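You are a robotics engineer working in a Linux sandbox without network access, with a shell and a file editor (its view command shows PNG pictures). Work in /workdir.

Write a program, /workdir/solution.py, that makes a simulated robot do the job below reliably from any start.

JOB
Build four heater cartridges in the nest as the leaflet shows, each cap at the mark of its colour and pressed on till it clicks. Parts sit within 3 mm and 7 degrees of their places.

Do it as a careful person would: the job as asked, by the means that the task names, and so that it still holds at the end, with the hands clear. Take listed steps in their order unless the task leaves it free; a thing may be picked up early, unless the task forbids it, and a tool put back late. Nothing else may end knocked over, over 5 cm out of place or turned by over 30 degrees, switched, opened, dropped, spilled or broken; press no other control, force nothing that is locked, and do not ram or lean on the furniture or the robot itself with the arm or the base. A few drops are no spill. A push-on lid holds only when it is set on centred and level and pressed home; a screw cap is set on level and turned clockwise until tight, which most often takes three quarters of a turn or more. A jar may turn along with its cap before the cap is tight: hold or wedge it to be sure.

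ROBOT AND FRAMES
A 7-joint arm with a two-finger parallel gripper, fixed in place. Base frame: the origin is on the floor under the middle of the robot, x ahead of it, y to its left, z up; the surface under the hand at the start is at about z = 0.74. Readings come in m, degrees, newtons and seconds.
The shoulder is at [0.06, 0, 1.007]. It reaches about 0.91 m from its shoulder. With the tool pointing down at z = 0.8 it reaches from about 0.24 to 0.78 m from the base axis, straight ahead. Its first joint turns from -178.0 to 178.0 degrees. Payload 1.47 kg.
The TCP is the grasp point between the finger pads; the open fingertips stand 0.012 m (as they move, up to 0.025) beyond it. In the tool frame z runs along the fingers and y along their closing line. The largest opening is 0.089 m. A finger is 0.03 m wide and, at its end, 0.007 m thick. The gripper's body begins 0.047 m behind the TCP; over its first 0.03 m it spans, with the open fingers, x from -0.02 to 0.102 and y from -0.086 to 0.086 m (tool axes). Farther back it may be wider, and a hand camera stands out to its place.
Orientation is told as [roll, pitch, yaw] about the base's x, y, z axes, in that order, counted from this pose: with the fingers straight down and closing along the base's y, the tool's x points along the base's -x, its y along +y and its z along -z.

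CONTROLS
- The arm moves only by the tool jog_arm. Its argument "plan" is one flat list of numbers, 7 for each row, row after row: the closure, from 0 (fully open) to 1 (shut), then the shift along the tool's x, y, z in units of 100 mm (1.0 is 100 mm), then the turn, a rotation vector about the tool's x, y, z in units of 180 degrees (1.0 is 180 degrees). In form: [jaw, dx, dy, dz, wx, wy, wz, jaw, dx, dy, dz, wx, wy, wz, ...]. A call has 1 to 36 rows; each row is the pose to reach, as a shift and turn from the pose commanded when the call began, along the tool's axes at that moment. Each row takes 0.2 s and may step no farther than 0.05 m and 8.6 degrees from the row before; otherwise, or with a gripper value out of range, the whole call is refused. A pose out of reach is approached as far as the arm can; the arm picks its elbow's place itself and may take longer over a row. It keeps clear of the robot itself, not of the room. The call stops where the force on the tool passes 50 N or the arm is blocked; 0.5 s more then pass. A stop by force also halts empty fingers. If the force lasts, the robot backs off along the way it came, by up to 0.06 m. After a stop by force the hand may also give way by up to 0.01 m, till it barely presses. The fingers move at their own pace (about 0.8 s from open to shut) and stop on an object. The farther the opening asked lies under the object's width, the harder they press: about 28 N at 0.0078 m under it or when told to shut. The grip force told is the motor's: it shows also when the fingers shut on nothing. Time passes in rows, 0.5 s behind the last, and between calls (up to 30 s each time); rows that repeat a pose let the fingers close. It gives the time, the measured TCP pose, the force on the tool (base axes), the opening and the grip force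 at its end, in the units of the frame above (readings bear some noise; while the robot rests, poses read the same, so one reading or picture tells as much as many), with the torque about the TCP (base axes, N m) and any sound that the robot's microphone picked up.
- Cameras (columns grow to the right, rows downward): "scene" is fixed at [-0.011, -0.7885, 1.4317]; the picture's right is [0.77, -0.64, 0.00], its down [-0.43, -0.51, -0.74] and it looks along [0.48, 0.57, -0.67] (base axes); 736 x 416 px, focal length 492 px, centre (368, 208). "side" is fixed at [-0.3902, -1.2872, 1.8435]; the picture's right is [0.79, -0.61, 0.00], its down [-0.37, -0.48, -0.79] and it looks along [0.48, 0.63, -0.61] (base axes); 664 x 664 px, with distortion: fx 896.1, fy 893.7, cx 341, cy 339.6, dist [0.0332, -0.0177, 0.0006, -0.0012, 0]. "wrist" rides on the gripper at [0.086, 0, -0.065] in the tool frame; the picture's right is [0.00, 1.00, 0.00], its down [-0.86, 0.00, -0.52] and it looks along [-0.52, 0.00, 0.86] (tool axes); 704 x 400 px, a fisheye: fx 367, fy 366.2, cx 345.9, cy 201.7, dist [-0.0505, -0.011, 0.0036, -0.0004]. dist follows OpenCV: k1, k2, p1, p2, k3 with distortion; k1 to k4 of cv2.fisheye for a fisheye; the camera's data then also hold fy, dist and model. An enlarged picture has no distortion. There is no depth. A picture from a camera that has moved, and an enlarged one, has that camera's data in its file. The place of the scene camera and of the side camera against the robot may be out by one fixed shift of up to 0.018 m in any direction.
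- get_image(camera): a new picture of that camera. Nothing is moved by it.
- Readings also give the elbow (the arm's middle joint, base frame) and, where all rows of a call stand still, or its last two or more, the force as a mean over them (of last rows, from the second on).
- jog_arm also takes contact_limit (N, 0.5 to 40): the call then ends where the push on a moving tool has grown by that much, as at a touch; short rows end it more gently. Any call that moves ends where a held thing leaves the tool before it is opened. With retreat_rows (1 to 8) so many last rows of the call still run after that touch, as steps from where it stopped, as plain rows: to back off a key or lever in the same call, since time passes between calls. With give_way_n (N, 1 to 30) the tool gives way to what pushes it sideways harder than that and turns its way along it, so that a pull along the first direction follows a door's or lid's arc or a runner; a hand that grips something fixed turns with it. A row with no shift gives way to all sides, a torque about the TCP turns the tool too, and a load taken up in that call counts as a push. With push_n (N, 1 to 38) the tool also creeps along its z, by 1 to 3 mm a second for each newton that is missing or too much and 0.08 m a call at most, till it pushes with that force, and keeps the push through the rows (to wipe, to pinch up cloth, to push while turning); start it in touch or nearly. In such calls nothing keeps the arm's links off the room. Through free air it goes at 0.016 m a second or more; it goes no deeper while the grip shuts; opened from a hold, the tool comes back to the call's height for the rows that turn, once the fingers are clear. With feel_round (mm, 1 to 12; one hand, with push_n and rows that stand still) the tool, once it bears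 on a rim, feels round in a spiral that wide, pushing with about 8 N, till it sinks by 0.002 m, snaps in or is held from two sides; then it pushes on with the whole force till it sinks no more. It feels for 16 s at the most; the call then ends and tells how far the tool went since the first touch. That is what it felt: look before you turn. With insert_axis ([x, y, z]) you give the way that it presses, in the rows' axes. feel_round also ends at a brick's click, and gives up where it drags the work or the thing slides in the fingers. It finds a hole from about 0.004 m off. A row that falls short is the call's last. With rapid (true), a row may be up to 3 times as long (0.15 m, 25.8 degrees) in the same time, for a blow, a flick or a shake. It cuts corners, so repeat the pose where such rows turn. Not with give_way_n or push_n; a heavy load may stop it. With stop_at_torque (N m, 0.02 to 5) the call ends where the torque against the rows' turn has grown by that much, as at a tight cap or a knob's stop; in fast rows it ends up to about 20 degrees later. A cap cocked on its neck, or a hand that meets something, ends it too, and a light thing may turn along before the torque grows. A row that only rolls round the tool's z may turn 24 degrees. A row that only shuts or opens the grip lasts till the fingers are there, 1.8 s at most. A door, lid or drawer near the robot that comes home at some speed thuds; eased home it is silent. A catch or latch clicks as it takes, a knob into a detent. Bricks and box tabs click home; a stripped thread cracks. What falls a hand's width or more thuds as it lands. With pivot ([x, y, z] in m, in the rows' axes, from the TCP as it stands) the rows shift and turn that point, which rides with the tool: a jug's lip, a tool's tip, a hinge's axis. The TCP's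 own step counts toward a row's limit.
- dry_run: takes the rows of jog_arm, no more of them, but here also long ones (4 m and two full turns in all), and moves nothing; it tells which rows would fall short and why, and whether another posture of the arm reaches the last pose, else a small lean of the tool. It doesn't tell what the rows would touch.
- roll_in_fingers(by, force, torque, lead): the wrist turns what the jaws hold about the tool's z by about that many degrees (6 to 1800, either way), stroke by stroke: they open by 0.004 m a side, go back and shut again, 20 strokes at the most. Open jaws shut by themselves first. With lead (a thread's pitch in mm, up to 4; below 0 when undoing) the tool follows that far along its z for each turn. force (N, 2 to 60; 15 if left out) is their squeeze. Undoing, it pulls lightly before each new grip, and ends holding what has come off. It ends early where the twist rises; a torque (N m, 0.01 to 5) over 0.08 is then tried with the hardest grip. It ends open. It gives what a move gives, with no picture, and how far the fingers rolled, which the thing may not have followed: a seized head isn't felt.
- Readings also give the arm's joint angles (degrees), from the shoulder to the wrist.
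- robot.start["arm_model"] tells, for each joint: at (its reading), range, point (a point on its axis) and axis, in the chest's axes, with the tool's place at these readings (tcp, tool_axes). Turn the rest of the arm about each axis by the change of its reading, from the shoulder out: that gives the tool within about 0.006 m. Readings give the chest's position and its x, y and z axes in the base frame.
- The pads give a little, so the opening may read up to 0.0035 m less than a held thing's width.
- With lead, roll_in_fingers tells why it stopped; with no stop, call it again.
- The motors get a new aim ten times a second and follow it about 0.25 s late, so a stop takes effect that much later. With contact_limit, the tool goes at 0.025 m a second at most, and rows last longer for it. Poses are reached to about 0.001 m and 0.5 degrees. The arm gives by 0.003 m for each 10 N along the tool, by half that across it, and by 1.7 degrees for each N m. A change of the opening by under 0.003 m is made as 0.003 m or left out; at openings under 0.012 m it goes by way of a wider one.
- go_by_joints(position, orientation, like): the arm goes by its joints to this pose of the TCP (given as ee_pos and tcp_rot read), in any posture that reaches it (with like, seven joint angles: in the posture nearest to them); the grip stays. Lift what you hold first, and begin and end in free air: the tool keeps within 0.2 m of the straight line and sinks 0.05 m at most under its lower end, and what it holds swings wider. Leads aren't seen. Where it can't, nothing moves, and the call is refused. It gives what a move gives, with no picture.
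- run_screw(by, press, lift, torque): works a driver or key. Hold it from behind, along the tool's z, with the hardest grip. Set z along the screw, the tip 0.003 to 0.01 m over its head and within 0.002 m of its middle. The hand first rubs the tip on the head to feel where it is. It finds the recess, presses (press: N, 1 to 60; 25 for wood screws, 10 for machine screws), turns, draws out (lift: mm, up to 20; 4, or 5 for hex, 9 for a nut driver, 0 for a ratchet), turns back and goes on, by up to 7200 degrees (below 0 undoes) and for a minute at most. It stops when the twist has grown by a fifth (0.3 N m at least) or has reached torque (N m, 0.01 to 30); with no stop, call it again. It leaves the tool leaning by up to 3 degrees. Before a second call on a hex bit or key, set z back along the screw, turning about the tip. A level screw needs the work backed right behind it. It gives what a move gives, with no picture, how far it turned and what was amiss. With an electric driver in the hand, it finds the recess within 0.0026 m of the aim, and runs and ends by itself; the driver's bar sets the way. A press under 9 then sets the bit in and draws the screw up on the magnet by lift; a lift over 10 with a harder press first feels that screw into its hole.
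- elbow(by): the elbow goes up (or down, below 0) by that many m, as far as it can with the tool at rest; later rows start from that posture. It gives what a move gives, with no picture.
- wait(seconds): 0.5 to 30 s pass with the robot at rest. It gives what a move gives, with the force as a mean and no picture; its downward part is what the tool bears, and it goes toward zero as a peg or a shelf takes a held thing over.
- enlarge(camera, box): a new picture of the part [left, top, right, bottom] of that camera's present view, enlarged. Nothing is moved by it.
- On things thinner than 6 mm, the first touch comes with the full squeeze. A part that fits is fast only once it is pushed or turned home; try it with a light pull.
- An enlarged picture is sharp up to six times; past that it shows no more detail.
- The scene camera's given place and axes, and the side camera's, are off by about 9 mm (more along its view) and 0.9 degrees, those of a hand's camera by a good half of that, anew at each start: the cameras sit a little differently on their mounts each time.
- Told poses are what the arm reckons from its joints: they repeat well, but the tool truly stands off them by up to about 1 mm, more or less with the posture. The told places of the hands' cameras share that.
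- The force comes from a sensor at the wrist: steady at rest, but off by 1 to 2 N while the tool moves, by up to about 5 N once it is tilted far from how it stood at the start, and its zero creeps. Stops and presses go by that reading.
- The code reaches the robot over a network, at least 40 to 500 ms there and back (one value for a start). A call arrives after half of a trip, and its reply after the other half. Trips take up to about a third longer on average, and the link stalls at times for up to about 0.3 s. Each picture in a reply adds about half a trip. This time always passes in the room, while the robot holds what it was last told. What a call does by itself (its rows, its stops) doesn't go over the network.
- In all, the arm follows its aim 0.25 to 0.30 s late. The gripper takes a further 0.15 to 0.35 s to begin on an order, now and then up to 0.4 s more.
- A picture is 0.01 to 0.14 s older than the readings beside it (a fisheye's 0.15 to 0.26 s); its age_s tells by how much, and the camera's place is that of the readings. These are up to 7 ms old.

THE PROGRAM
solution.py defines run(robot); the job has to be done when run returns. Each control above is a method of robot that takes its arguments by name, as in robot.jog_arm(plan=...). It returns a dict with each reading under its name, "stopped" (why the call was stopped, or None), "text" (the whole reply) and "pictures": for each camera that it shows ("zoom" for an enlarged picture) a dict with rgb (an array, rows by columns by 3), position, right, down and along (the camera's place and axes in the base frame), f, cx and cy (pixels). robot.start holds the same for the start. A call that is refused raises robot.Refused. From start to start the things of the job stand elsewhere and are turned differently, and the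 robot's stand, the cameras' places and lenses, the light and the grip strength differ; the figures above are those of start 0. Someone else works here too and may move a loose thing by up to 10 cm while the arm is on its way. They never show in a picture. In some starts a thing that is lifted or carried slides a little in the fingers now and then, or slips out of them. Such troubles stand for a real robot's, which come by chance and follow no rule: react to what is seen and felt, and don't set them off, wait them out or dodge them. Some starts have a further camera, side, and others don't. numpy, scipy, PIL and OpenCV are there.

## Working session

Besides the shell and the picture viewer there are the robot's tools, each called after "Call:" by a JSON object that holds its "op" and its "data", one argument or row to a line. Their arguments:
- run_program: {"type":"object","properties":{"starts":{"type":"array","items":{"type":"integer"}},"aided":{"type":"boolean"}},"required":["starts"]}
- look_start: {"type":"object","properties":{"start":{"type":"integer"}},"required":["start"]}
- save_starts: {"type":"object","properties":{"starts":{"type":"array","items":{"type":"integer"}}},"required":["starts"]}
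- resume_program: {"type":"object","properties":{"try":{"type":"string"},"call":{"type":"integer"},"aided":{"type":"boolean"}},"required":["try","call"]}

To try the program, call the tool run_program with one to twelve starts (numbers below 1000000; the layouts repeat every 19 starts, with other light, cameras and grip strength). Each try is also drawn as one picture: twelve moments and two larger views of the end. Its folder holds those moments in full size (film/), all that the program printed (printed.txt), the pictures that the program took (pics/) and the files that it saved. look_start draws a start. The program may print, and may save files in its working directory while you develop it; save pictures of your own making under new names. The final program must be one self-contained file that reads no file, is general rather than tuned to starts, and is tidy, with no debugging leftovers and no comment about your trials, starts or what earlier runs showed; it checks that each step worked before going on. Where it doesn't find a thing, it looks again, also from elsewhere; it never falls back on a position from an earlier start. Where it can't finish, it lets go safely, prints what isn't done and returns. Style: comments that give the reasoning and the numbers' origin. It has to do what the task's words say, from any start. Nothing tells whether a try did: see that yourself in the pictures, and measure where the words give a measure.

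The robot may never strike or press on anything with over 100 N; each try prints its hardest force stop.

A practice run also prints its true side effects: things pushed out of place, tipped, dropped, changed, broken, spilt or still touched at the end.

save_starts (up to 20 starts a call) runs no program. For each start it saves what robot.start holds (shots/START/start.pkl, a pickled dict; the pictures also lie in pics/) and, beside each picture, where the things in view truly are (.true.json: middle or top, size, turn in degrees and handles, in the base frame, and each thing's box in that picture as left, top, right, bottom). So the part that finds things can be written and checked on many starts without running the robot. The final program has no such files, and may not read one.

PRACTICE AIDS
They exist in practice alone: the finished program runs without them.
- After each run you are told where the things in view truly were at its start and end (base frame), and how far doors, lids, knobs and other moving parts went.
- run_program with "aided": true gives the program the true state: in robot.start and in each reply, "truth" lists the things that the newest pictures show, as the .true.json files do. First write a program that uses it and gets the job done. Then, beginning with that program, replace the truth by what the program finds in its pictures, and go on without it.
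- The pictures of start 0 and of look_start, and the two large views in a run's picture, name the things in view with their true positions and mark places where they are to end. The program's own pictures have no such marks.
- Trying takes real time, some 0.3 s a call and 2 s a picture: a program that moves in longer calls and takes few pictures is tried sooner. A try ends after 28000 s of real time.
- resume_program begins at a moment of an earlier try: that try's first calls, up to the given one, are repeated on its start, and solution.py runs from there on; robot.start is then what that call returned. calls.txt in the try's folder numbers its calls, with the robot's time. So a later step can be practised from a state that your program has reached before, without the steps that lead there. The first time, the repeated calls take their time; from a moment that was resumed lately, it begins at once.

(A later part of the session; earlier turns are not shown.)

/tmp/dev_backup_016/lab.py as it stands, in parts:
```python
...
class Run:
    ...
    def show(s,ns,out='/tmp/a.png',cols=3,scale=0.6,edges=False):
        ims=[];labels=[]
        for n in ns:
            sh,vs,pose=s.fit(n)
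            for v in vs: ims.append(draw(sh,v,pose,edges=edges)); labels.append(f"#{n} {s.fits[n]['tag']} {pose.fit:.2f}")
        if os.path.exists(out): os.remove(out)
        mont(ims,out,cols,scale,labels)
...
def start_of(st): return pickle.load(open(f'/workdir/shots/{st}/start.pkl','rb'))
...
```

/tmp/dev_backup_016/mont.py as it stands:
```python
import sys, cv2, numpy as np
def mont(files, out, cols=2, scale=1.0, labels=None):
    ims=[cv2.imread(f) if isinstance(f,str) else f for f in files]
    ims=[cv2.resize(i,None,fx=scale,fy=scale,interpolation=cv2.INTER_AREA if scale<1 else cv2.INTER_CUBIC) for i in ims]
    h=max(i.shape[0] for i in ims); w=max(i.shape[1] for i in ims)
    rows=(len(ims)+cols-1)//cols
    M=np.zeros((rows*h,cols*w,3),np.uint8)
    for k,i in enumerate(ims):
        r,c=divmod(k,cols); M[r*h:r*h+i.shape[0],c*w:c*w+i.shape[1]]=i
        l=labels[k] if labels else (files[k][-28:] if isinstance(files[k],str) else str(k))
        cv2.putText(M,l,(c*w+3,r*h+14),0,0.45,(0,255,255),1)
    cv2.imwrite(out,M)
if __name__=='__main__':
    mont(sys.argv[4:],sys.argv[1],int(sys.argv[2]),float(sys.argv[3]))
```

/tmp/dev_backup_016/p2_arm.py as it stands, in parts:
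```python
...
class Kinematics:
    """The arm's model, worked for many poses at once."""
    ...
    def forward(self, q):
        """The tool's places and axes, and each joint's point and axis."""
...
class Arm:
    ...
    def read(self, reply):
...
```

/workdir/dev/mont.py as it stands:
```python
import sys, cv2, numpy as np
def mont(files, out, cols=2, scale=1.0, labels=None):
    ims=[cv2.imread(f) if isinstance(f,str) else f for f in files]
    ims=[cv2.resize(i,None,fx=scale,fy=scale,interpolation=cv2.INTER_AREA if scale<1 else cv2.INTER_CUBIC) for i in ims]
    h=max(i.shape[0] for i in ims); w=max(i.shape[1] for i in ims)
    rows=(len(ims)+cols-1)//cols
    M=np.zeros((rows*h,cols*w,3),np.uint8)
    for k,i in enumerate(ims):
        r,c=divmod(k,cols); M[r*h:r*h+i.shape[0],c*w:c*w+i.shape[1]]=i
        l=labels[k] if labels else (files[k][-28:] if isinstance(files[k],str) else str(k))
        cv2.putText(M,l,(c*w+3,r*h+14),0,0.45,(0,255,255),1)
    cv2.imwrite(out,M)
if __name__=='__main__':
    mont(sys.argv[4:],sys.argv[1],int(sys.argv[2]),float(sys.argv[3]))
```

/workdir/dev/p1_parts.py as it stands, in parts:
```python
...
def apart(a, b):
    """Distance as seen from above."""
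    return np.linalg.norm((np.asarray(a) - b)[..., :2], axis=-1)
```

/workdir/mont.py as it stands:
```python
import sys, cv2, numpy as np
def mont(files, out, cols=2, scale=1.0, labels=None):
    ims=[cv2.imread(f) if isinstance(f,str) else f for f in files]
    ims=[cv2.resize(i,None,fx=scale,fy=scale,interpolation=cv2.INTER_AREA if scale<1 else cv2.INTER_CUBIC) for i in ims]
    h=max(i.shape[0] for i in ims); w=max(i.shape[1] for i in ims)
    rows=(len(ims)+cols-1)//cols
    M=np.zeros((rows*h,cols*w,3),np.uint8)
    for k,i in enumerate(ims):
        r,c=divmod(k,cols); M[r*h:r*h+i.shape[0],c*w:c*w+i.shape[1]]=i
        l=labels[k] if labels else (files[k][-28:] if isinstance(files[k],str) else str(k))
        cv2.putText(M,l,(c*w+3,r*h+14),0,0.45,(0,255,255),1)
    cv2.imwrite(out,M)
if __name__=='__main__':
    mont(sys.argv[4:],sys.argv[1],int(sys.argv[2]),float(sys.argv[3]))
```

```bash
cd /workdir && rm -f /tmp/a.png && python3 -c "
exec(open('dev/lab.py').read())
r=Run('019_start12'); r.show([243,244,212,239],cols=4,scale=0.5)
print([ (n,f['tag'],round(f['fit'],2)) for n,f in r.fits.items() if n>225])
import shutil; shutil.copy('/tmp/a.png','/tmp/b.png')
r=Run('019_start13'); r.show([199,209,223,206],cols=4,scale=0.5); shutil.copy('/tmp/a.png','/tmp/c.png')
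r=Run('019_start14'); r.show([98],cols=2,scale=0.8)
"; ls runs/019_start14 runs/019_start14/film
```

```text
[(226, 'inspect', 0.75), (227, 'pick', 0.31), (228, 'seated', 0.27), (229, 'seated', 0.3), (230, 'inspect', 0.63), (231, 'seated', 0.27), (232, 'seated', 0.32), (233, 'inspect', 0.28), (234, 'inspect', 0.76), (235, 'inspect', 0.18), (236, 'inspect', 0.05), (237, 'inspect', 0.0), (238, 'inspect', 0.0), (239, 'inspect', 0.76), (240, 'pick', 0.32), (241, 'seated', 0.27), (242, 'seated', 0.32), (243, 'inspect', 0.68), (244, 'pick', 0.27), (245, 'seated', 0.3), (246, 'seated', 0.33), (247, 'inspect', 0.62), (248, 'pick', 0.18), (249, 'seated', 0.26), (250, 'seated', 0.33), (251, 'inspect', 0.7)]
runs/019_start14:
calls.txt
film
film.png
log.txt
pics
printed.txt
reads.txt
shots.pkl
solution.py

runs/019_start14/film:
00_0s.png
01_36s.png
02_88s.png
03_130s.png
04_183s.png
05_258s.png
06_330s.png
07_466s.png
08_646s.png
09_812s.png
10_950s.png
11_1072s.png
```

View /tmp/b.png

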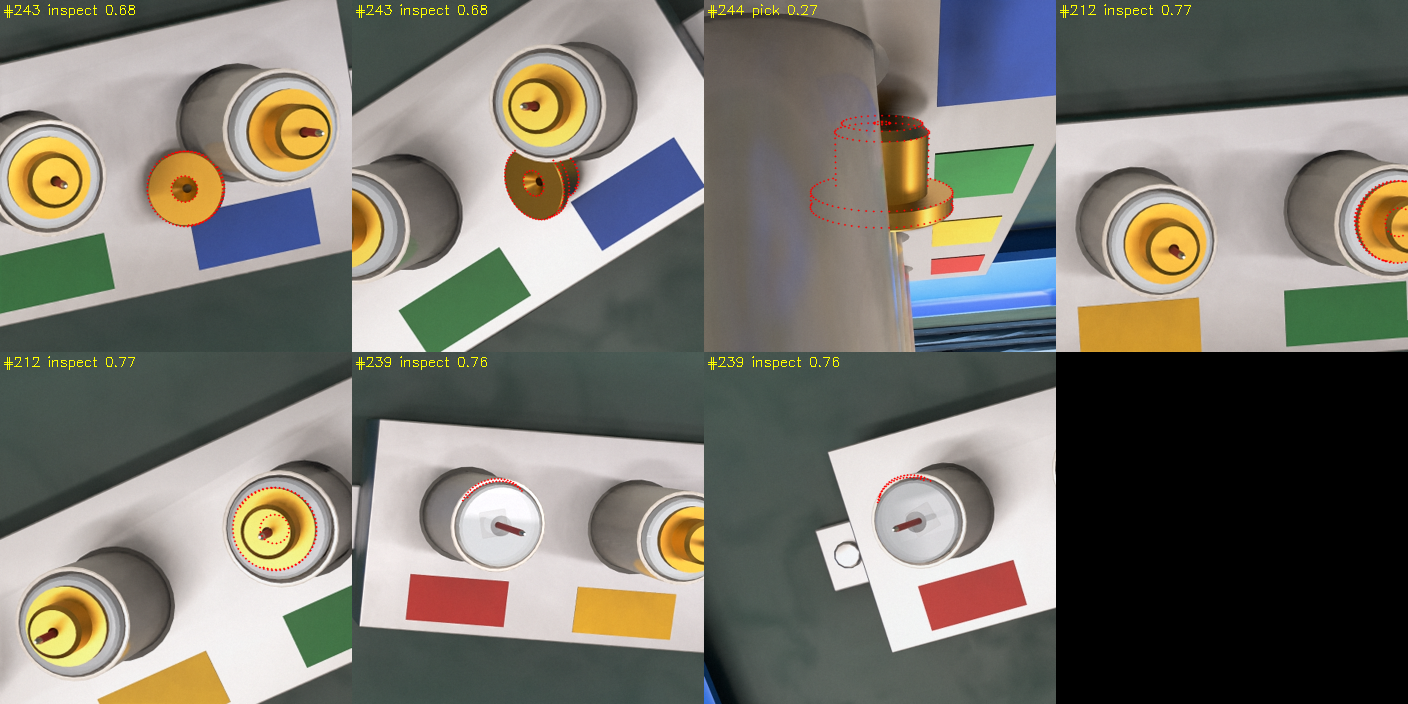

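View /tmp/c.png

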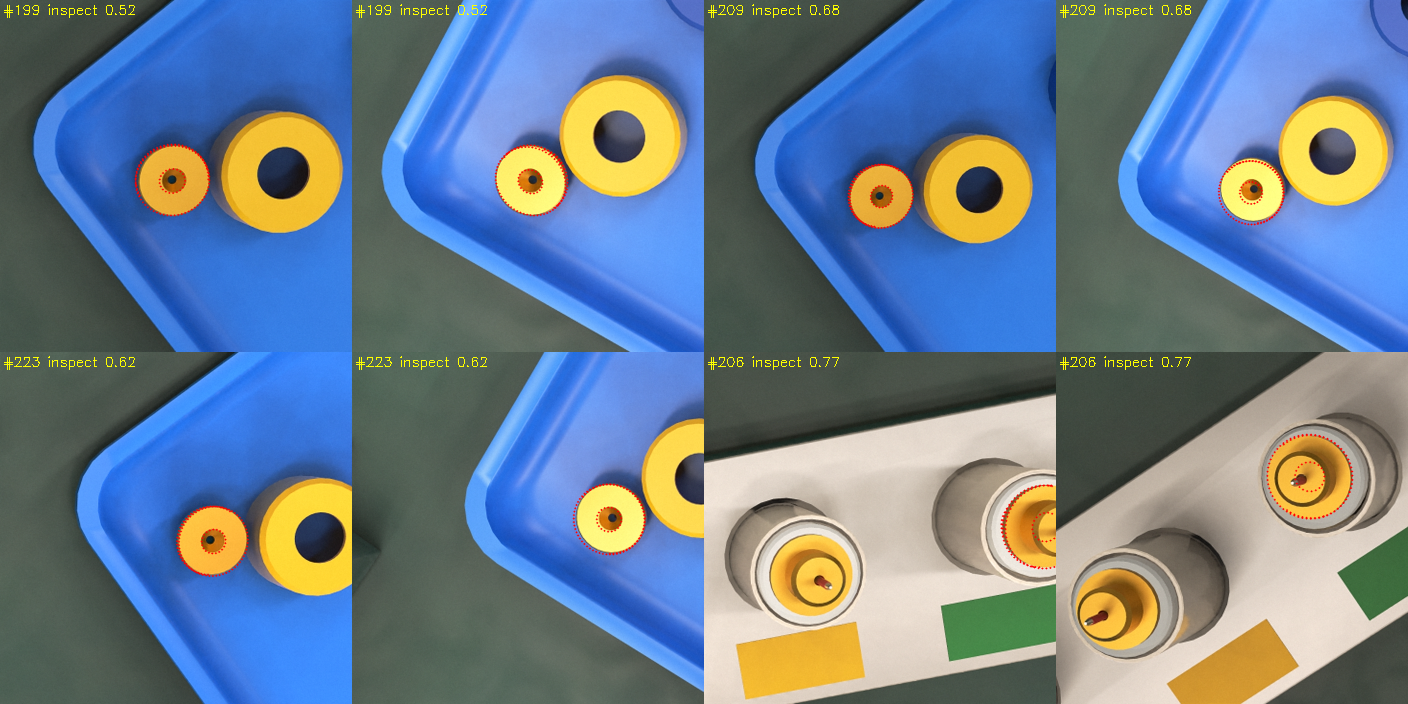

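View /tmp/a.png

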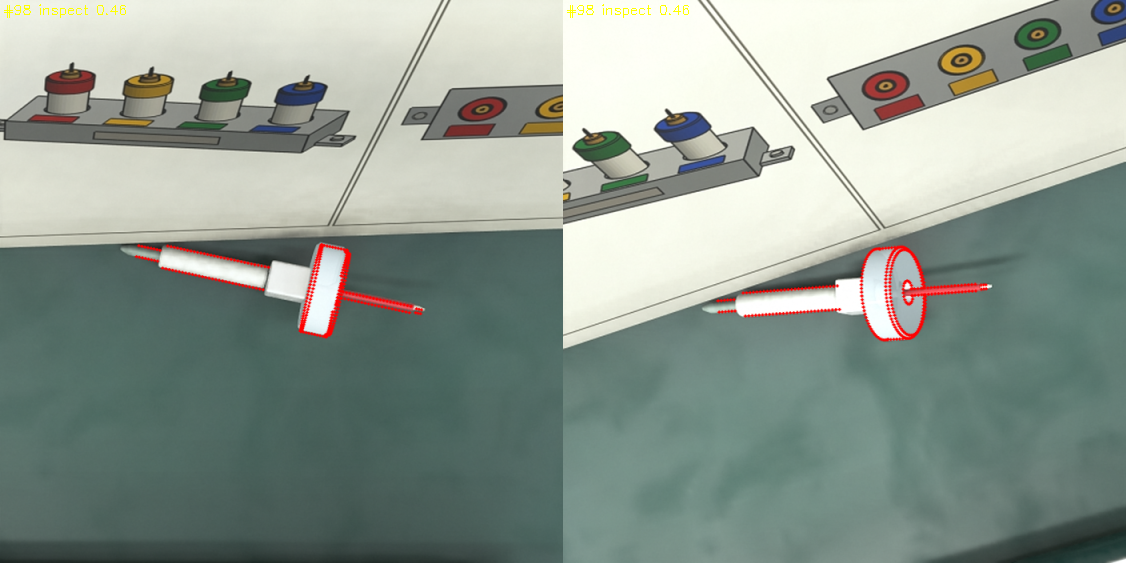

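```bash
cd /workdir && grep -n -B4 -A3 "blocked" runs/019_start9/log.txt | head -40 | cut -c1-260; echo; grep -n -B3 -A2 "blocked" runs/019_start10/log.txt | head -30 | cut -c1-260; grep -h "go_by_joints no" runs/01[59]_*/log.txt | cut -c20-200 | awk '{$1=$1};1' | sort | uniq | head -50
```

```text
52-shell green: at [0.3424 0.4427 0.7583] [ 0.82 -0.57 -0.01] fit 0.65 tilt 70 [37.  0. 10.] cost 2.8 lay 1.9
53-  #25 t442 pick shell fit 0.72 p [0.3423 0.4433 0.7583] off-vertical 90.5 
54-    grip 28.5 27.0 f [-0.48  0.43 -0.2 ]
55-    go_by_joints no: it found no way there; nothing moved [0.043 0.542 0.973] [  0.  70. 170.] [115.  42.  -0.  75. -55. 109. 129.]
56:    STOP 464.5 stopped in row 1: the arm was blocked (arm near the robot's body); the commanded pose is now the measured one
57:green shell: the arm was stopped on its way: stopped in row 1: the arm was blocked (arm near the robot's body); the commanded pose is now the measured one; looking again
58:    STOP 465.5 stopped in row 2: the arm was blocked (arm near the robot's body); the commanded pose is now the measured one
59:    STOP 466.5 stopped in row 1: the arm was blocked (arm near the robot's body); the commanded pose is now the measured one
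60:Not done: the arm was stopped on its way: stopped in row 1: the arm was blocked (arm near the robot's body); the commanded pose is now the measured one
61:    STOP 467.4 stopped in row 1: the arm was blocked (arm near the robot's body); the commanded pose is now the measured one

60-  #41 t579 pick shell fit 0.65 p [0.046  0.5805 0.7543] off-vertical 90.1 
61-    grip 28.4 26.9 f [-0.01  0.07  0.07]
62-    go_by_joints no: it found no way there; nothing moved [0.03  0.583 0.952] [  0.  70. 180.] [115.  44.   0.  76. -60. 100. 127.]
63:    STOP 590.9 stopped in row 12: the arm was blocked (arm near the robot's body); the commanded pose is now the measured one
64:green shell: the arm was stopped on its way: stopped in row 12: the arm was blocked (arm near the robot's body); the commanded pose is now the measured one; looking again
65-    go_by_joints no: it found no way there; nothing moved [0.03  0.583 0.887] [  0.  70. 180.] [115.  50.  -0.  76. -59.  97. 132.]
66-    open? 255 255
--
94-  #63 t906 pick shell fit 0.75 p [0.4038 0.1874 0.7543] off-vertical 90.2 
95-    grip 28.4 27.4 f [-0.26  0.05  0.11]
96-    go_by_joints no: it found no way there; nothing moved [-0.056  0.557  0.958] [  -0.   80. -170.] [126.  45.  -0.  80. -66. 105. 130.]
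97:    STOP 923.9 stopped in row 1: the arm was blocked (arm near the robot's body); the commanded pose is now the measured one
98-    open? 205 255
99-  #64 t934 inspect shell fit 0.70 p [-0.04    0.5602  0.7398] off-vertical 179.9 
--
117-  #71 t1070 pick shell fit 0.74 p [0.4051 0.1893 0.7543] off-vertical 90.1 
118-    grip 28.4 27.1 f [-0.09 -0.01 -0.08]
119-    go_by_joints no: it found no way there; nothing moved [-0.056  0.557  0.958] [  -0.   80. -170.] [126.  45.  -0.  80. -66. 105. 130.]
120:    STOP 1087.1 stopped in row 5: the arm was blocked (arm near the robot's body); the commanded pose is now the measured one
121:green shell: the arm was stopped on its way: stopped in row 5: the arm was blocked (arm near the robot's body); the commanded pose is now the measured one; looking again
122-    go_by_joints no: it found no way there; nothing moved [-0.056  0.557  0.893] [  -0.   80. -170.] [126.  51.   0.  79. -65. 103. 135.]
123-    open? 197 254
: it found no way there; nothing moved [ 0.18 -0.346 1.039] [ -0. 23. 109.] [-71. -41. 0. 148. 0. 50. -0.]
: it found no way there; nothing moved [ 0.181 -0.345 1.04 ] [ -0. 23. 109.] [-71. -41. -0. 148. 0. 50. -0.]
: it found no way there; nothing moved [ 0.471 -0.209 0.973] [ 0. 60. 180.] [-56. 2. -0. 148. -78. -48. 35.]
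: it found no way there; nothing moved [ 0.475 -0.217 0.948] [ 0. 60. 180.] [-56. 7. -0. 148. -73. -49. 28.]
: it found no way there; nothing moved [ 0.475 -0.217 0.989] [ 0. 60. 180.] [-57. 1. -0. 144. -82. -47. 41.]
: it found no way there; nothing moved [ 0.503 -0.084 1.013] [-0. 80. 60.] [ 16. 33. -0. 89. -53. 121. 137.]
: it found no way there; nothing moved [ 0.503 -0.089 1.013] [ 0. 80. 50.] [ 13. 40. 0. 77. -49. 128. 137.]
: it found no way there; nothing moved [-0.016 0.539 0.872] [ -0. -50. -20.] [113. 48. -0. 69. -34. 100. -41.]
: it found no way there; nothing moved [-0.017 0.539 0.872] [ 0. -50. -20.] [113. 49. -0. 69. -35. 100. -41.]
: it found no way there; nothing moved [-0.029 0.536 0.976] [ 0. 77. 180.] [124. 44. 0. 77. -60. 111. 130.]
: it found no way there; nothing moved [-0.056 0.557 0.893] [ -0. 80. -170.] [126. 51. 0. 79. -65. 103. 135.]
: it found no way there; nothing moved [-0.056 0.557 0.958] [ -0. 80. -170.] [126. 45. -0. 80. -66. 105. 130.]
: it found no way there; nothing moved [-0.057 0.567 0.87 ] [ -0. 70. -170.] [124. 50. 0. 79. -60. 95. 134.]
: it found no way there; nothing moved [0.03 0.583 0.887] [ 0. 70. 180.] [115. 50. -0. 76. -59. 97. 132.]
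: it found no way there; nothing moved [0.03 0.583 0.952] [ 0. 70. 180.] [115. 44. 0. 76. -60. 100. 127.]
: it found no way there; nothing moved [0.043 0.542 0.973] [ 0. 70. 170.] [115. 42. -0. 75. -55. 109. 129.]
: it found no way there; nothing moved [0.064 0.525 0.963] [ -0. 60. -90.] [ 89. 1. -0. 154. -1. -35. 1.]
: it found no way there; nothing moved [0.377 0.38 0.94 ] [ 0. 80. 120.] [ 74. 48. 0. 76. -53. 118. 138.]
: it found no way there; nothing moved [0.399 0.341 0.973] [ -0. 60. -160.] [ 73. 3. -0. 146. 74. -46. -35.]
: it found no way there; nothing moved [0.404 0.128 0.957] [ -0. -30. 90.] [ 4. -22. 0. 144. 35. 60. 76.]
: it found no way there; nothing moved [0.404 0.129 0.957] [ -0. -30. 90.] [ 4. -22. 0. 144. 35. 60. 76.]
: it found no way there; nothing moved [0.437 0.446 1.016] [ 0. 60. -130.] [ 50. 2. 0. 140. -1. -22. 1.]
: it found no way there; nothing moved [0.441 0.334 1.006] [ 0. 80. 120.] [ 67. 37. -0. 84. -60. 115. 131.]
: it found no way there; nothing moved [0.442 0.305 0.978] [ 0. 60. -120.] [ 14. 1. -0. 147. -69. -42. 34.]
: it found no way there; nothing moved [0.443 0.336 0.937] [ -0. 70. 110.] [ 63. 45. -0. 75. -48. 113. 137.]
: it found no way there; nothing moved [0.444 0.111 0.959] [ -0. -30. 90.] [ 1. -14. -0. 137. 35. 61. 73.]
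: it found no way there; nothing moved [0.473 0.274 0.975] [ -0. 60. -170.] [ 59. 4. -0. 144. 71. -44. -35.]
: it found no way there; nothing moved [0.475 0.406 1.013] [ -0. 60. -140.] [ 52. 3. 0. 140. 26. -24. -18.]
: it found no way there; nothing moved [0.488 0.25 0.987] [ 0. 60. -130.] [ 6. 0. -0. 147. -67. -40. 36.]
: it found no way there; nothing moved [0.517 0.224 1.014] [ -0. 60. -140.] [ 6. -5. -0. 146. -64. -33. 41.]
: it found no way there; nothing moved [0.518 0.224 0.975] [ -0. 60. -140.] [ 8. 1. 0. 150. -50. -37. 26.]
: it found no way there; nothing moved [0.556 0.189 0.985] [ -0. 60. -160.] [ 22. -2. -0. 152. 4. -30. -2.]
```

```bash
cd /workdir && python3 -c "
import numpy as np
np.set_printoptions(suppress=True,linewidth=200,precision=3)
for run,ts in (('9',[(440,470)]),('10',[(578,605),(905,930),(1070,1100)])):
    R=np.loadtxt(f'runs/019_start{run}/reads.txt')
    for a,b in ts:
        print(R[(R[:,0]>a)&(R[:,0]<b)][:,:14]); print()
exec(open('dev/lab.py').read())
s=start_of(9); print(s['arm_model']); print(s['chest position'],s['chest axes'])
"; grep -h -A1 "go_by_joints no" runs/019_start9/log.txt | head -3; grep -n "go_by_joints\|refus" runs/019_start9/calls.txt | tail -3 | cut -c1-400
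```

```text
[[441.3     0.311   0.452   0.856 -10.4   -20.2   148.8    55.3    12.7    -0.3   124.     34.2    38.8    61.9  ]
 [442.5     0.312   0.451   0.815 -10.9   -20.4   149.6    54.2    17.6     1.4   124.9    38.8    33.6    55.9  ]
 [444.2     0.314   0.454   0.801 -10.5   -20.1   149.     54.3    20.1     1.7   123.9    39.3    32.2    55.8  ]
 [446.1     0.314   0.456   0.78  -10.7   -20.2   149.4    53.5    23.2     3.    123.3    41.5    29.9    52.9  ]
 [448.3     0.314   0.456   0.78  -10.7   -20.2   149.4    53.5    23.2     3.    123.3    41.5    29.9    53.   ]
 [449.5     0.311   0.451   0.815 -10.7   -20.2   149.4    54.     17.7     1.7   124.7    38.3    33.6    56.6  ]
 [451.3     0.312   0.451   0.965 -10.7   -20.2   149.3    53.6     3.2    -0.4   117.5    26.5    53.2    70.9  ]
 [457.8     0.042   0.543   0.973   0.1    69.9   169.6   107.5    43.     11.3    73.7   -60.    113.1   131.4  ]
 [459.7     0.043   0.543   0.797   0.1    69.9   170.4   107.3    59.2    10.     73.8   -59.1   102.6   144.2  ]
 [461.8     0.043   0.542   0.77    0.3    69.9   170.1   107.7    63.1     9.5    71.1   -58.8   101.9   145.3  ]
 [463.6     0.043   0.542   0.77    0.2    70.    170.1   107.7    63.2     9.5    71.1   -58.8   102.    145.3  ]
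 [464.5     0.042   0.544   0.772  -0.5    69.9   169.4   107.8    63.      9.4    71.    -58.8   101.9   145.3  ]
 [465.5     0.042   0.545   0.776  -1.4    69.8   168.6   107.9    62.5     9.2    71.1   -58.6   101.9   145.2  ]
 [466.5     0.042   0.543   0.773  -0.2    70.    169.6   107.9    62.8     9.1    71.2   -58.5   101.8   145.2  ]
 [467.4     0.042   0.542   0.772   0.     70.    169.9   108.     62.8     9.     71.3   -58.5   101.8   145.2  ]]

[[ 578.8      0.046    0.57     0.807    0.1    -20.1    -89.7     90.7     46.6      0.9     73.6     -0.4     79.9      1.2  ]
 [ 580.5      0.046    0.57     0.793    0.1    -20.1    -89.7     90.6     47.5      1.      74.4     -0.5     78.2      1.3  ]
 [ 582.3      0.047    0.57     0.772    0.1    -20.1    -89.7     90.5     49.4      1.1     74.7     -0.6     76.       1.3  ]
 [ 584.6      0.047    0.57     0.772    0.1    -20.1    -89.7     90.5     49.4      1.1     74.7     -0.6     76.       1.3  ]
 [ 586.       0.046    0.571    0.808   -0.1    -19.8    -89.6     90.1     46.2      1.6     74.1     -0.6     79.5      1.3  ]
 [ 587.8      0.048    0.57     0.919   -0.3    -20.     -89.5     89.4     41.3      2.6     64.      -1.      94.7      1.4  ]
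 [ 590.9      0.04     0.575    0.931   34.7     -2.5   -125.7    106.2     49.9     -9.5     51.8    -15.9    104.9     42.8  ]
 [ 595.8      0.03     0.583    0.887   -0.2     69.9    179.8    106.2     50.6     13.7     75.3    -67.3    102.7    134.5  ]
 [ 597.3      0.03     0.582    0.818   -0.2     70.2    179.7    106.8     58.2     12.6     73.1    -67.5    100.     139.1  ]
 [ 599.3      0.03     0.583    0.791   -0.1     70.2    179.8    107.2     61.7     12.1     71.3    -67.6     99.     140.4  ]
 [ 601.3      0.03     0.583    0.791    0.6     69.8   -179.6    107.      61.5     12.3     71.5    -67.4     98.8    140.2  ]
 [ 602.5      0.03     0.583    0.826    0.2     69.9   -179.8    106.9     57.      12.4     73.7    -67.1     99.9    138.4  ]
 [ 603.9      0.03     0.583    0.87     0.3     70.    -179.7    106.9     52.2     12.6     75.2    -66.7    101.6    135.5  ]]

[[ 905.9      0.403    0.181    0.806    0.2    -10.1    -90.7     27.3      4.6      4.     140.5    -13.8     40.9    -47.   ]
 [ 907.6      0.405    0.181    0.79     0.     -10.3    -90.7     27.2      7.4      3.8    140.3    -14.8     38.7    -46.2  ]
 [ 909.3      0.404    0.182    0.77     0.     -10.3    -90.7     27.4     10.5      3.6    140.7    -16.4     35.4    -44.5  ]
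 [ 911.7      0.403    0.182    0.77     0.     -10.3    -90.7     27.4     10.5      3.6    140.7    -16.4     35.4    -44.5  ]
 [ 912.8      0.404    0.182    0.806    0.     -10.2    -90.2     26.9      5.       4.5    140.1    -13.8     41.2    -47.5  ]
 [ 914.5      0.405    0.182    0.918    0.     -10.2    -90.2     26.9     -7.7      5.2    133.2     -9.1     60.3    -52.8  ]
 [ 921.      -0.054    0.558    0.959    0.5     80.1   -169.6    105.4     49.2     32.5     78.8    -84.1    119.7    133.   ]
 [ 922.8     -0.056    0.558    0.823   -0.6     79.8   -170.7    108.2     63.9     28.5     73.9    -84.1    115.     143.   ]
 [ 923.9     -0.056    0.558    0.82    -0.3     79.7   -170.4    108.4     64.3     28.4     73.7    -84.1    114.9    143.1  ]
 [ 925.7     -0.056    0.558    0.82    -0.3     79.8   -170.4    108.4     64.3     28.3     73.7    -84.1    114.9    143.1  ]
 [ 926.8     -0.056    0.558    0.855   -0.5     79.8   -170.6    107.9     59.8     28.8     76.     -83.3    115.7    141.1  ]
 [ 928.2     -0.056    0.558    0.908   -0.2     79.8   -170.4    107.4     53.7     29.2     78.     -82.4    116.9    137.3  ]]

[[1072.       0.406    0.182    0.791   -0.3    -10.3    -90.5     27.       7.7      4.1    139.7    -14.5     39.2    -46.6  ]
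 [1074.       0.405    0.184    0.77     0.1    -10.1    -90.1     27.2     10.7      3.8    140.4    -16.4     35.1    -45.   ]
 [1076.       0.405    0.184    0.77     0.1    -10.1    -90.1     27.2     10.7      3.8    140.5    -16.4     35.1    -45.   ]
 [1077.       0.406    0.184    0.805    0.     -10.1    -90.6     26.8      5.3      4.6    139.7    -13.7     41.2    -47.2  ]
 [1079.       0.406    0.183    0.918    0.     -10.1    -90.5     26.8     -7.6      5.4    132.8     -9.      60.5    -52.5  ]
 [1086.      -0.056    0.557    0.958    1.4     79.9   -168.7    105.9     49.2     31.9     78.7    -83.5    119.4    133.   ]
 [1087.      -0.053    0.557    0.87     0.5     80.2   -170.     107.6     58.      28.8     76.8    -83.     116.3    140.1  ]
 [1089.      -0.054    0.557    0.894   -0.6     80.3   -170.9    107.5     55.3     29.      77.7    -82.7    116.9    138.6  ]
 [1093.      -0.056    0.557    0.894    0.4     79.8   -169.4    107.4     54.8     29.2     78.4    -82.6    116.3    138.5  ]
 [1094.      -0.055    0.557    0.823   -1.5     80.2   -171.7    107.5     64.4     29.8     73.9    -85.2    116.1    143.3  ]
 [1096.      -0.056    0.557    0.797    1.4     80.    -168.5    108.2     67.4     29.      72.4    -85.6    114.8    144.1  ]
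 [1098.      -0.056    0.557    0.796    1.4     80.    -168.5    108.2     67.5     28.9     72.3    -85.6    114.8    144.2  ]
 [1099.      -0.055    0.557    0.831    1.2     80.    -168.6    107.5     62.8     29.4     75.2    -84.6    115.6    142.5  ]]

{'at': [55.93, -38.74, -36.87, 121.85, -22.02, 90.84, -154.72], 'range': [[-175.0, 175.0], [-116.0, 118.0], [-175.0, 175.0], [-3.0, 181.0], [-175.0, 175.0], [-95.0, 178.0], [-175.0, 175.0]], 'point': [[0.06, 0.0, 0.0], [0.06, 0.0, 0.0], [-0.0427, -0.1519, 0.2286], [0.0017, -0.1424, 0.2548], [0.3229, -0.0229, 0.3313], [0.3229, -0.0229, 0.3313], [0.3916, 0.0096, 0.2343]], 'axis': [[0.0, 0.0, 1.0], [-0.8283, 0.5603, 0.0], [-0.3506, -0.5183, 0.78], [-0.4004, 0.8359, 0.3754], [0.9041, 0.427, 0.0136], [-0.4271, 0.9042, 0.0006], [-0.0011, 0.0001, -1.0]], 'slides': [False, False, False, False, False, False, False], 'tcp': [0.3914, 0.0096, 0.0845], 'tool_axes': [[-1.0, 0.0, 0.0011], [0.0, 1.0, 0.0001], [-0.0011, 0.0001, -1.0]]}
[0.0001, -0.0002, 1.007] [[1.0, 0.0004, 0.0], [-0.0004, 1.0, 0.0], [0.0, 0.0, 1.0]]
    go_by_joints no: it found no way there; nothing moved [0.064 0.525 0.963] [ -0.  60. -90.] [ 89.   1.  -0. 154.  -1. -35.   1.]
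    open? 246 244
--
221:221 415.8 s go_by_joints
226:226 425.2 s go_by_joints
232:232 441.3 s go_by_joints
```

```bash
cd /workdir && ls runs/019_start9/film; tail -12 runs/019_start9/calls.txt | cut -c1-200; cat runs/019_start9/printed.txt | tail -20 | cut -c1-300
```

```text
00_0s.png
01_18s.png
02_40s.png
03_78s.png
04_106s.png
05_127s.png
06_185s.png
07_220s.png
08_279s.png
09_328s.png
10_416s.png
11_468s.png
236 446.1 s jog_arm
237 448.3 s jog_arm
238 449.5 s jog_arm
239 451.3 s jog_arm
240 457.8 s jog_arm
241 459.7 s jog_arm
242 461.8 s jog_arm
243 463.6 s jog_arm
244 464.5 s jog_arm
245 465.5 s jog_arm
246 466.5 s jog_arm
247 467.4 s jog_arm
4 green shell: the arm was stopped on its way: stopped in row 1: the arm was blocked (arm near the robot's body)
Not done: the arm was stopped on its way: stopped in row 1: the arm was blocked (arm near the robot's body); t [548s cpu 116s 458 MB]
```

View /workdir/runs/019_start9/film.png

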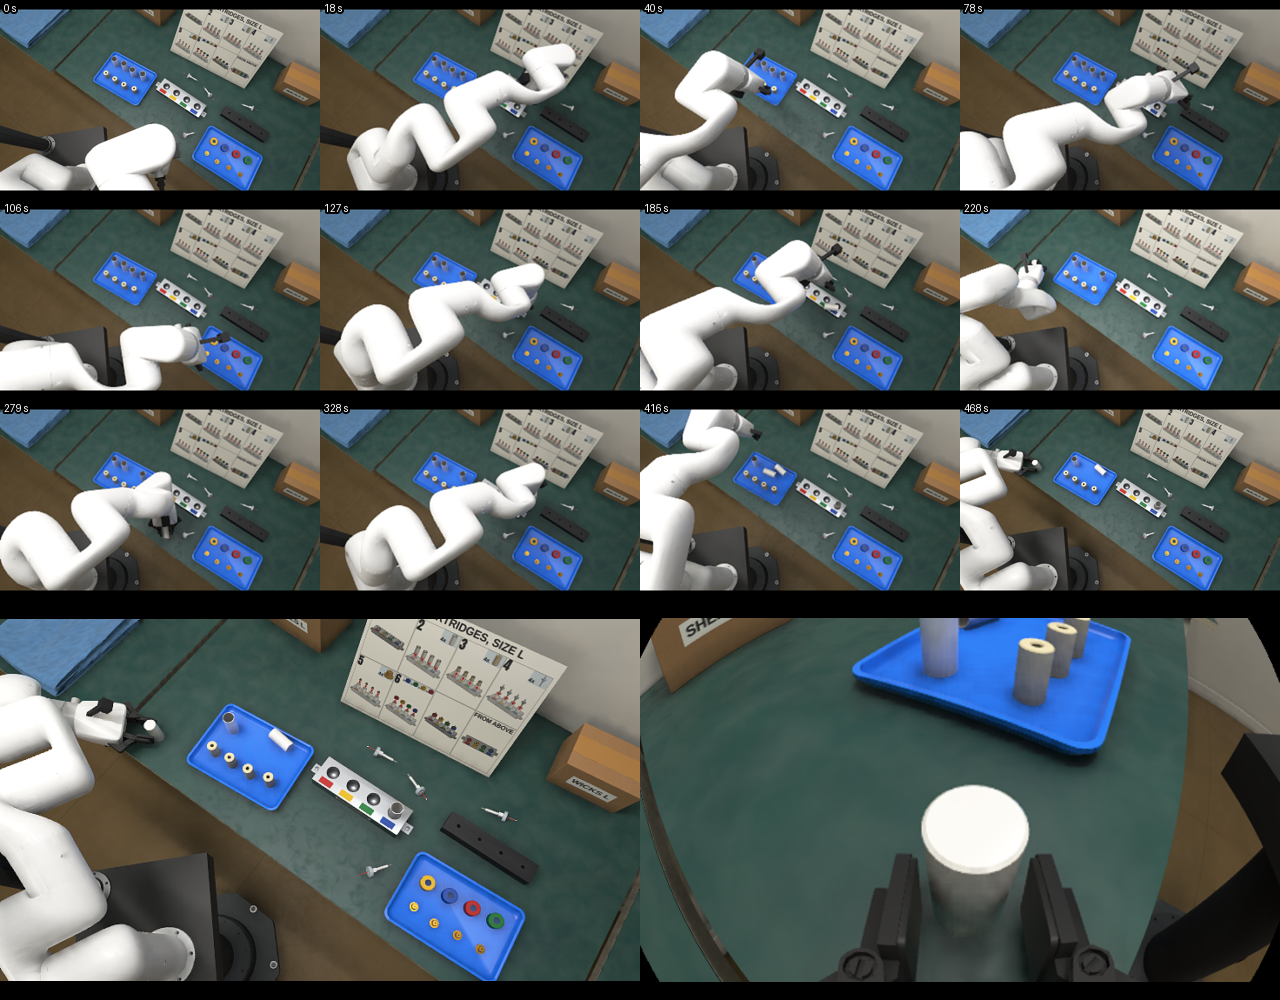

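```bash
cd /workdir && rm -f /tmp/a.png && python3 -c "
exec(open('dev/lab.py').read())
ims=[]
for st in (9,10,0,3):
    s=start_of(st)
    for k,p in s['pictures'].items():
        if k!='wrist': print(st,k,np.round(p['position'],2))
    ims.append(s['pictures'].get('side',s['pictures']['scene'])['rgb'][...,::-1].copy())
mont(ims,'/tmp/a.png',2,0.9,['9','10','0','3'])
"
```

```text
9 scene [ 0.4  -0.03  1.73]
9 side [ 0.91 -0.52  1.78]
10 scene [0.28 0.15 1.87]
10 side [-0.15  0.46  1.6 ]
0 scene [-0.01 -0.79  1.43]
0 side [-0.39 -1.29  1.84]
3 scene [0.67 0.04 1.8 ]
3 side [ 0.2  -0.7   1.59]
```

View /tmp/a.png

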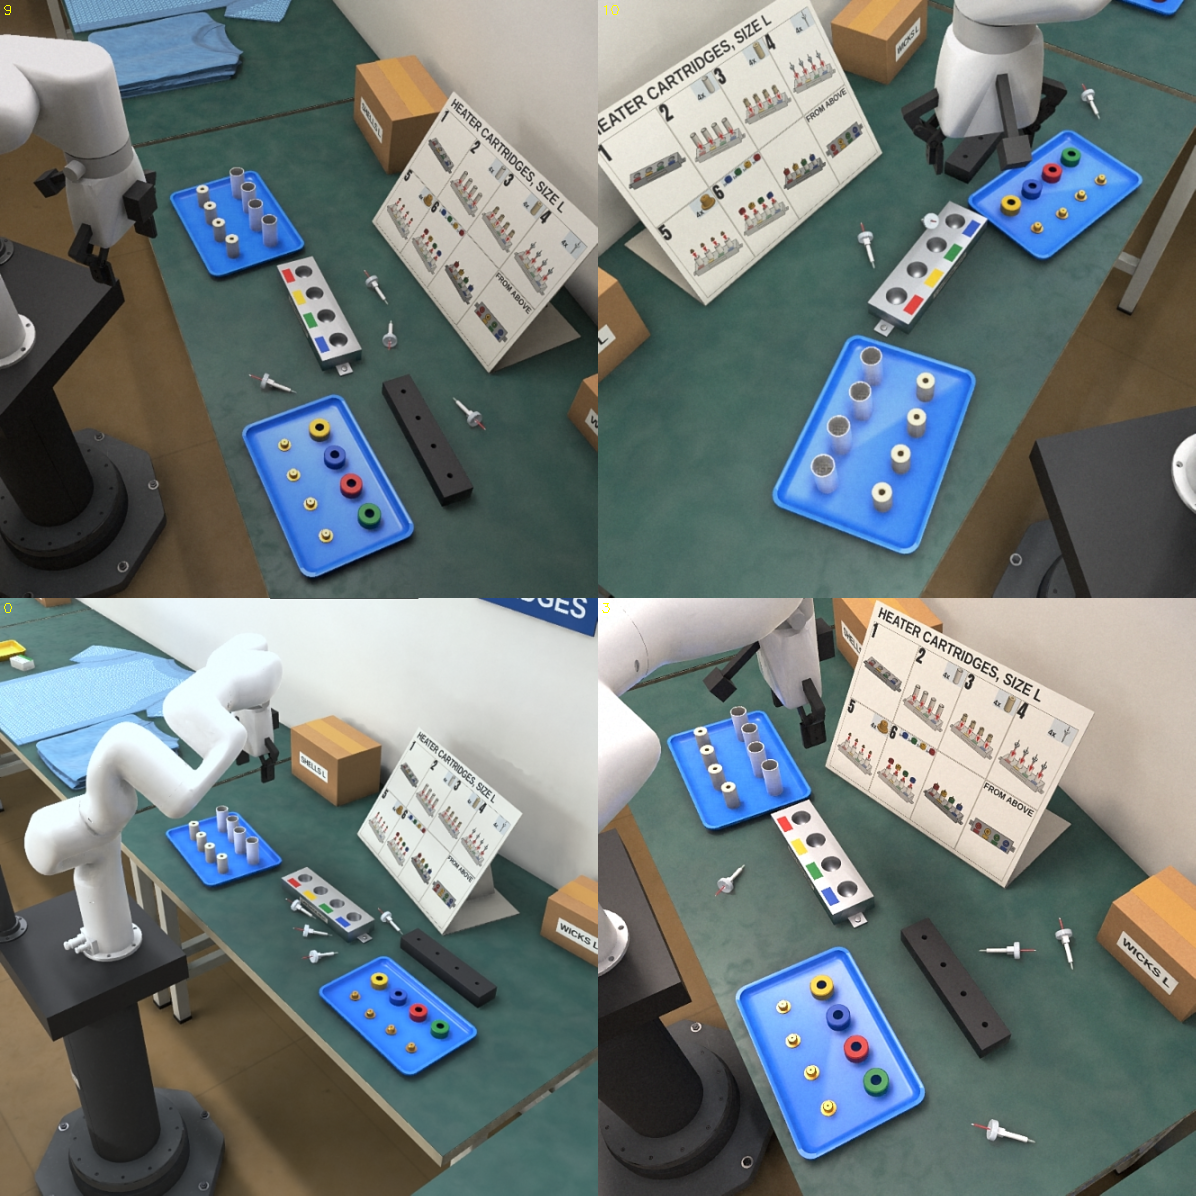

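```bash
cd /workdir && rm -f /tmp/a.png && python3 -c "
exec(open('dev/lab.py').read())
ims=[];labs=[]
for st in range(19):
    s=start_of(st)
    for k,p in s['pictures'].items():
        if k=='wrist': continue
        A=np.array([p['right'],p['down'],p['along']]); c=np.array(p['position'])
        def pr(x):
            y=A@(np.array(x)-c); return np.array([p['cx']+p['f']*y[0]/y[2],p['cy']+p['f']*y[1]/y[2]]),y[2]
        u,d=pr([-0.1,0.16,0.8]); H,W=p['rgb'].shape[:2]
        if d>0 and 20<u[0]<W-20 and 20<u[1]<H-20:
            im=p['rgb'][...,::-1].copy()
            for x in np.arange(-.2,.21,.05):
                for y in np.arange(-.2,.26,.05):
                    q,_=pr([x,y,0.74]); cv2.circle(im,tuple(int(v) for v in q),2,(0,0,255) if abs(x)<1e-6 or abs(y)<1e-6 else (0,255,255),-1)
            ims.append(cv2.resize(im,(W*416//H,416))); labs.append(f'{st} {k}')
print(labs)
ims=[cv2.copyMakeBorder(i,0,0,0,max(0,736-i.shape[1]),0)[:,:736] for i in ims]
mont(ims[:4],'/tmp/a.png',2,0.9,labs[:4])
"
```

```text
['3 scene', '4 scene', '5 scene', '7 scene', '8 scene', '9 scene', '15 scene']
```

View /tmp/a.png

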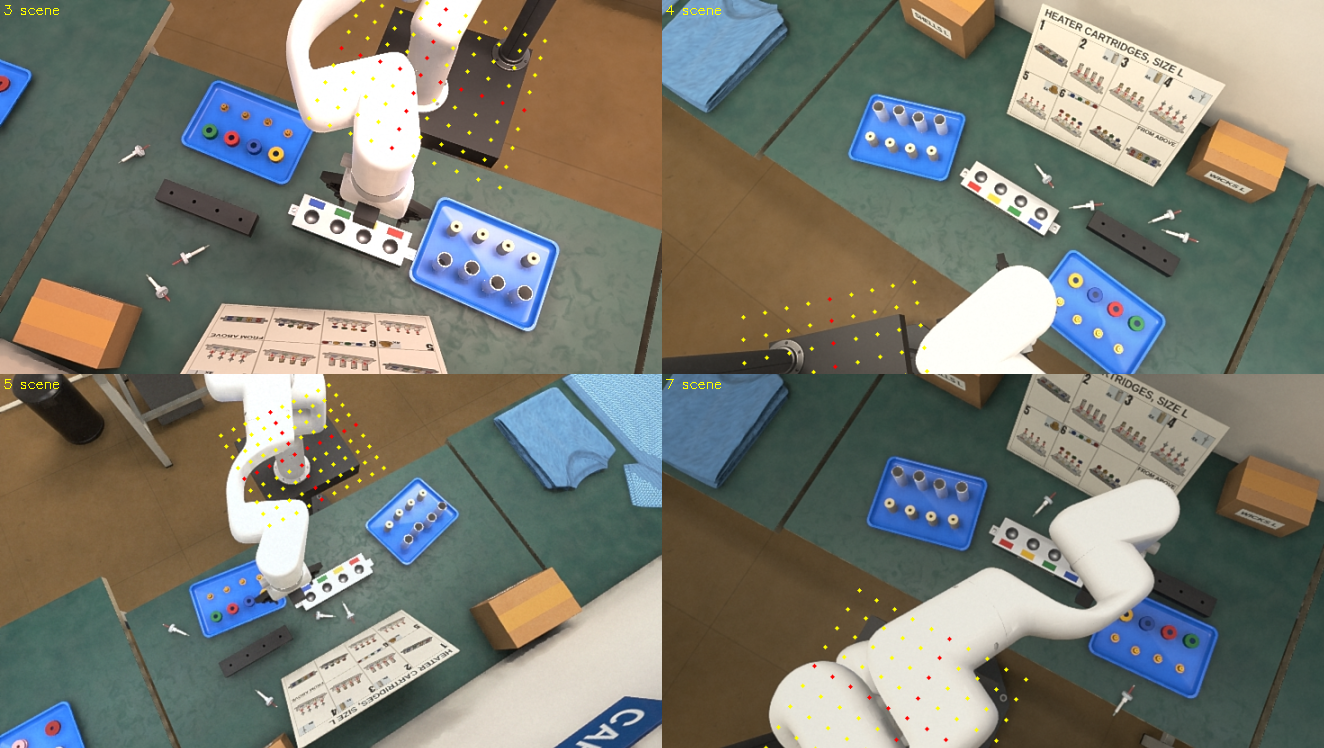

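```bash
cd /workdir && python3 -c "
exec(open('dev/lab.py').read())
for st,uv in ((3,(569,63)),(4,(139,397))):
    p=start_of(st)['pictures']['scene']; A=np.array([p['right'],p['down'],p['along']]); c=np.array(p['position'])
    d=np.array([(uv[0]-p['cx'])/p['f'],(uv[1]-p['cy'])/p['f'],1])@A; print(c+d*(0.75-c[2])/d[2])
import re
pole=np.array([-0.11,0.17,0])
def dist(K,q):
    _,_,P,_=K.forward(np.radians(q))
    t=np.linspace(0,1,8)[None,:,None]
    up=P[:,1][:,None]+t*(P[:,3]-P[:,1])[:,None]; fo=P[:,3][:,None]+t*(P[:,5]-P[:,3])[:,None]
    return apart(up,pole).min(1),apart(fo,pole).min(1)
for d in sorted(glob.glob('runs/01[3-9]_*')):
    if not os.path.exists(d+'/reads.txt'): continue
    st=int(d.split('start')[1]); K=Kinematics(start_of(st%19)); R=np.loadtxt(d+'/reads.txt')
    a,b=dist(K,R[:,7:14]); m=np.minimum(a,b)
    bl=[float(x) for x in re.findall(r'STOP (\S+) .*robot.s body',open(d+'/log.txt').read())]
    print(d[5:],'q1 range',R[1:,7].min(),R[1:,7].max(),'min',np.sort(m)[[0,3,10]].round(3),'blocked',[round(m[np.argmin(abs(R[:,0]-t))],3) for t in bl])
K=Kinematics(start_of(9)); print(dist(K,np.array([[-71,-41,0,148,0,50,0],[113,48,0,69,-34,100,-41],[89,1,0,154,-1,-35,1],[100,50,0,70,0,90,0],[95,50,0,70,0,90,0],[90,50,0,70,0,90,0]])))
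"
```

```text
[-0.121   0.1858  0.75  ]
[-0.101  0.142  0.75 ]
014_start1 q1 range -10.2 100.4 min [0.157 0.166 0.182] blocked []
014_start3 q1 range -102.3 94.7 min [0.098 0.148 0.24 ] blocked []
014_start4 q1 range -17.9 81.2 min [0.182 0.194 0.2  ] blocked []
014_start5 q1 range -66.0 51.2 min [0.098 0.101 0.148] blocked []
014_start6 q1 range -99.4 83.8 min [0.179 0.196 0.209] blocked []
014_start7 q1 range -63.3 56.3 min [0.095 0.113 0.16 ] blocked []
015_start11 q1 range -63.5 63.4 min [0.098 0.159 0.21 ] blocked []
015_start15 q1 range -73.8 116.2 min [0.121 0.128 0.173] blocked []
015_start17 q1 range -22.4 83.0 min [0.186 0.201 0.203] blocked []
015_start18 q1 range -43.7 105.1 min [0.105 0.198 0.199] blocked []
015_start3 q1 range -66.8 52.4 min [0.136 0.165 0.18 ] blocked []
015_start8 q1 range -62.6 39.1 min [0.087 0.096 0.14 ] blocked []
016_start12 q1 range -16.6 76.6 min [0.169 0.183 0.204] blocked []
016_start13 q1 range -63.7 30.8 min [0.14  0.142 0.145] blocked []
016_start16 q1 range -43.9 79.2 min [0.103 0.196 0.2  ] blocked []
016_start9 q1 range -14.5 71.5 min [0.142 0.205 0.208] blocked []Traceback (most recent call last):
  File "<string>", line 16, in <module>
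    a,b=dist(K,R[:,7:14]); m=np.minimum(a,b)
               ~^^^^^^^^
IndexError: too many indices for array: array is 1-dimensional, but 2 were indexed
```

```bash
cd /workdir && python3 -c "
exec(open('dev/lab.py').read())
import re
pole=np.array([-0.11,0.165,0])
def dist(K,q):
    _,_,P,_=K.forward(np.radians(q))
    t=np.linspace(0,1,8)[None,:,None]
    up=P[:,1][:,None]+t*(P[:,3]-P[:,1])[:,None]; fo=P[:,3][:,None]+t*(P[:,5]-P[:,3])[:,None]
    return apart(up,pole).min(1),apart(fo,pole).min(1)
for d in sorted(glob.glob('runs/019_*')+glob.glob('runs/015_start15')):
    st=int(d.split('start')[1]); K=Kinematics(start_of(st%19)); R=np.loadtxt(d+'/reads.txt')
    a,b=dist(K,R[:,7:14]); m=np.minimum(a,b)
    bl=[float(x) for x in re.findall(r'STOP (\S+) .*robot.s body',open(d+'/log.txt').read())]
    print(d[5:],'q1 range',R[1:,7].min(),R[1:,7].max(),'min',np.sort(m)[[0,3,10]].round(3),'blocked',[round(m[np.argmin(abs(R[:,0]-t))],3) for t in bl])
    print(R[np.argsort(m)[:2]][:,[0,7,8,9,10,11,12,13]], R[np.argsort(-R[:,7])[:2]][:,[0,7,8,9,10,11,12,13]])
K=Kinematics(start_of(9)); print(dist(K,np.array([[-71,-41,0,148,0,50,0],[113,48,0,69,-34,100,-41],[89,1,0,154,-1,-35,1],[100,50,0,70,0,90,0],[95,50,0,70,0,90,0],[90,50,0,70,0,90,0]])))
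"
```

```text
015_start15 q1 range -73.8 116.2 min [0.123 0.128 0.173] blocked []
[[497.8 -68.9 -35.  153.8 137.8 -19.7 -35.   25.5]
 [495.9 -68.9 -35.  153.8 137.8 -19.7 -35.1  25.5]] [[ 536.9  116.2  -61.3 -105.7  138.  -166.    23.5  100. ]
 [ 539.5  116.2  -61.4 -105.7  138.1 -166.2   23.8  100. ]]
019_start10 q1 range -22.5 124.4 min [0.092 0.092 0.094] blocked [0.125, 0.092, 0.094]
[[923.9 108.4  64.3  28.4  73.7 -84.1 114.9 143.1]
 [925.7 108.4  64.3  28.3  73.7 -84.1 114.9 143.1]] [[ 883.8  124.4  -54.7 -106.9  125.8  140.7  -35.2  -51.5]
 [ 885.5  124.3  -54.7 -106.9  125.8  140.7  -35.2  -51.5]]
019_start12 q1 range -33.2 125.5 min [0.102 0.113 0.114] blocked []
[[530.1 107.2  44.2  14.2  56.4 -44.7 117.7 -46.6]
 [520.6 104.8  49.3  14.5  68.4 -43.2 104.1 -36.4]] [[ 930.   125.5  -62.4 -106.4  137.  -170.1   13.8   96.8]
 [ 932.1  125.5  -62.4 -106.4  137.  -170.1   13.8   96.9]]
019_start13 q1 range -68.3 66.0 min [0.085 0.098 0.129] blocked []
[[116.9 -44.  -40.9  -1.  147.8  -0.9  50.1   0.5]
 [720.3 -44.6 -40.7  -0.4 147.8  -0.7  49.9   0.6]] [[767.1  66.   55.9  12.5  74.3 -58.1 119.6 146.2]
 [764.9  65.9  67.2  12.7  68.3 -58.5 116.4 150.6]]
019_start14 q1 range -11.1 114.6 min [0.095 0.096 0.145] blocked []
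[[408.3 107.4  52.4  25.4  78.8 -74.8 105.8 138.5]
 [411.5 108.   64.   24.8  73.2 -77.1 103.3 143.4]] [[ 742.9  114.6  -55.4  -99.7  137.4 -161.    11.7   97.1]
 [ 744.5  112.5  -53.7  -96.8  137.6 -155.3   10.1   93.5]]
019_start9 q1 range -14.9 152.4 min [0.104 0.105 0.121] blocked [0.105, 0.105, 0.105, 0.105]
[[457.8 107.5  43.   11.3  73.7 -60.  113.1 131.4]
 [467.4 108.   62.8   9.   71.3 -58.5 101.8 145.2]] [[215.6 152.4   4.  -65.7 153.6  -7.6 -36.    7.4]
 [217.8 114.4  35.3 -27.7 148.4  -7.7 -61.1  18.1]]
(array([0.1221, 0.092 , 0.2022, 0.139 , 0.1551, 0.171 ]), array([0.1221, 0.0982, 0.1734, 0.1537, 0.1739, 0.1938]))
```

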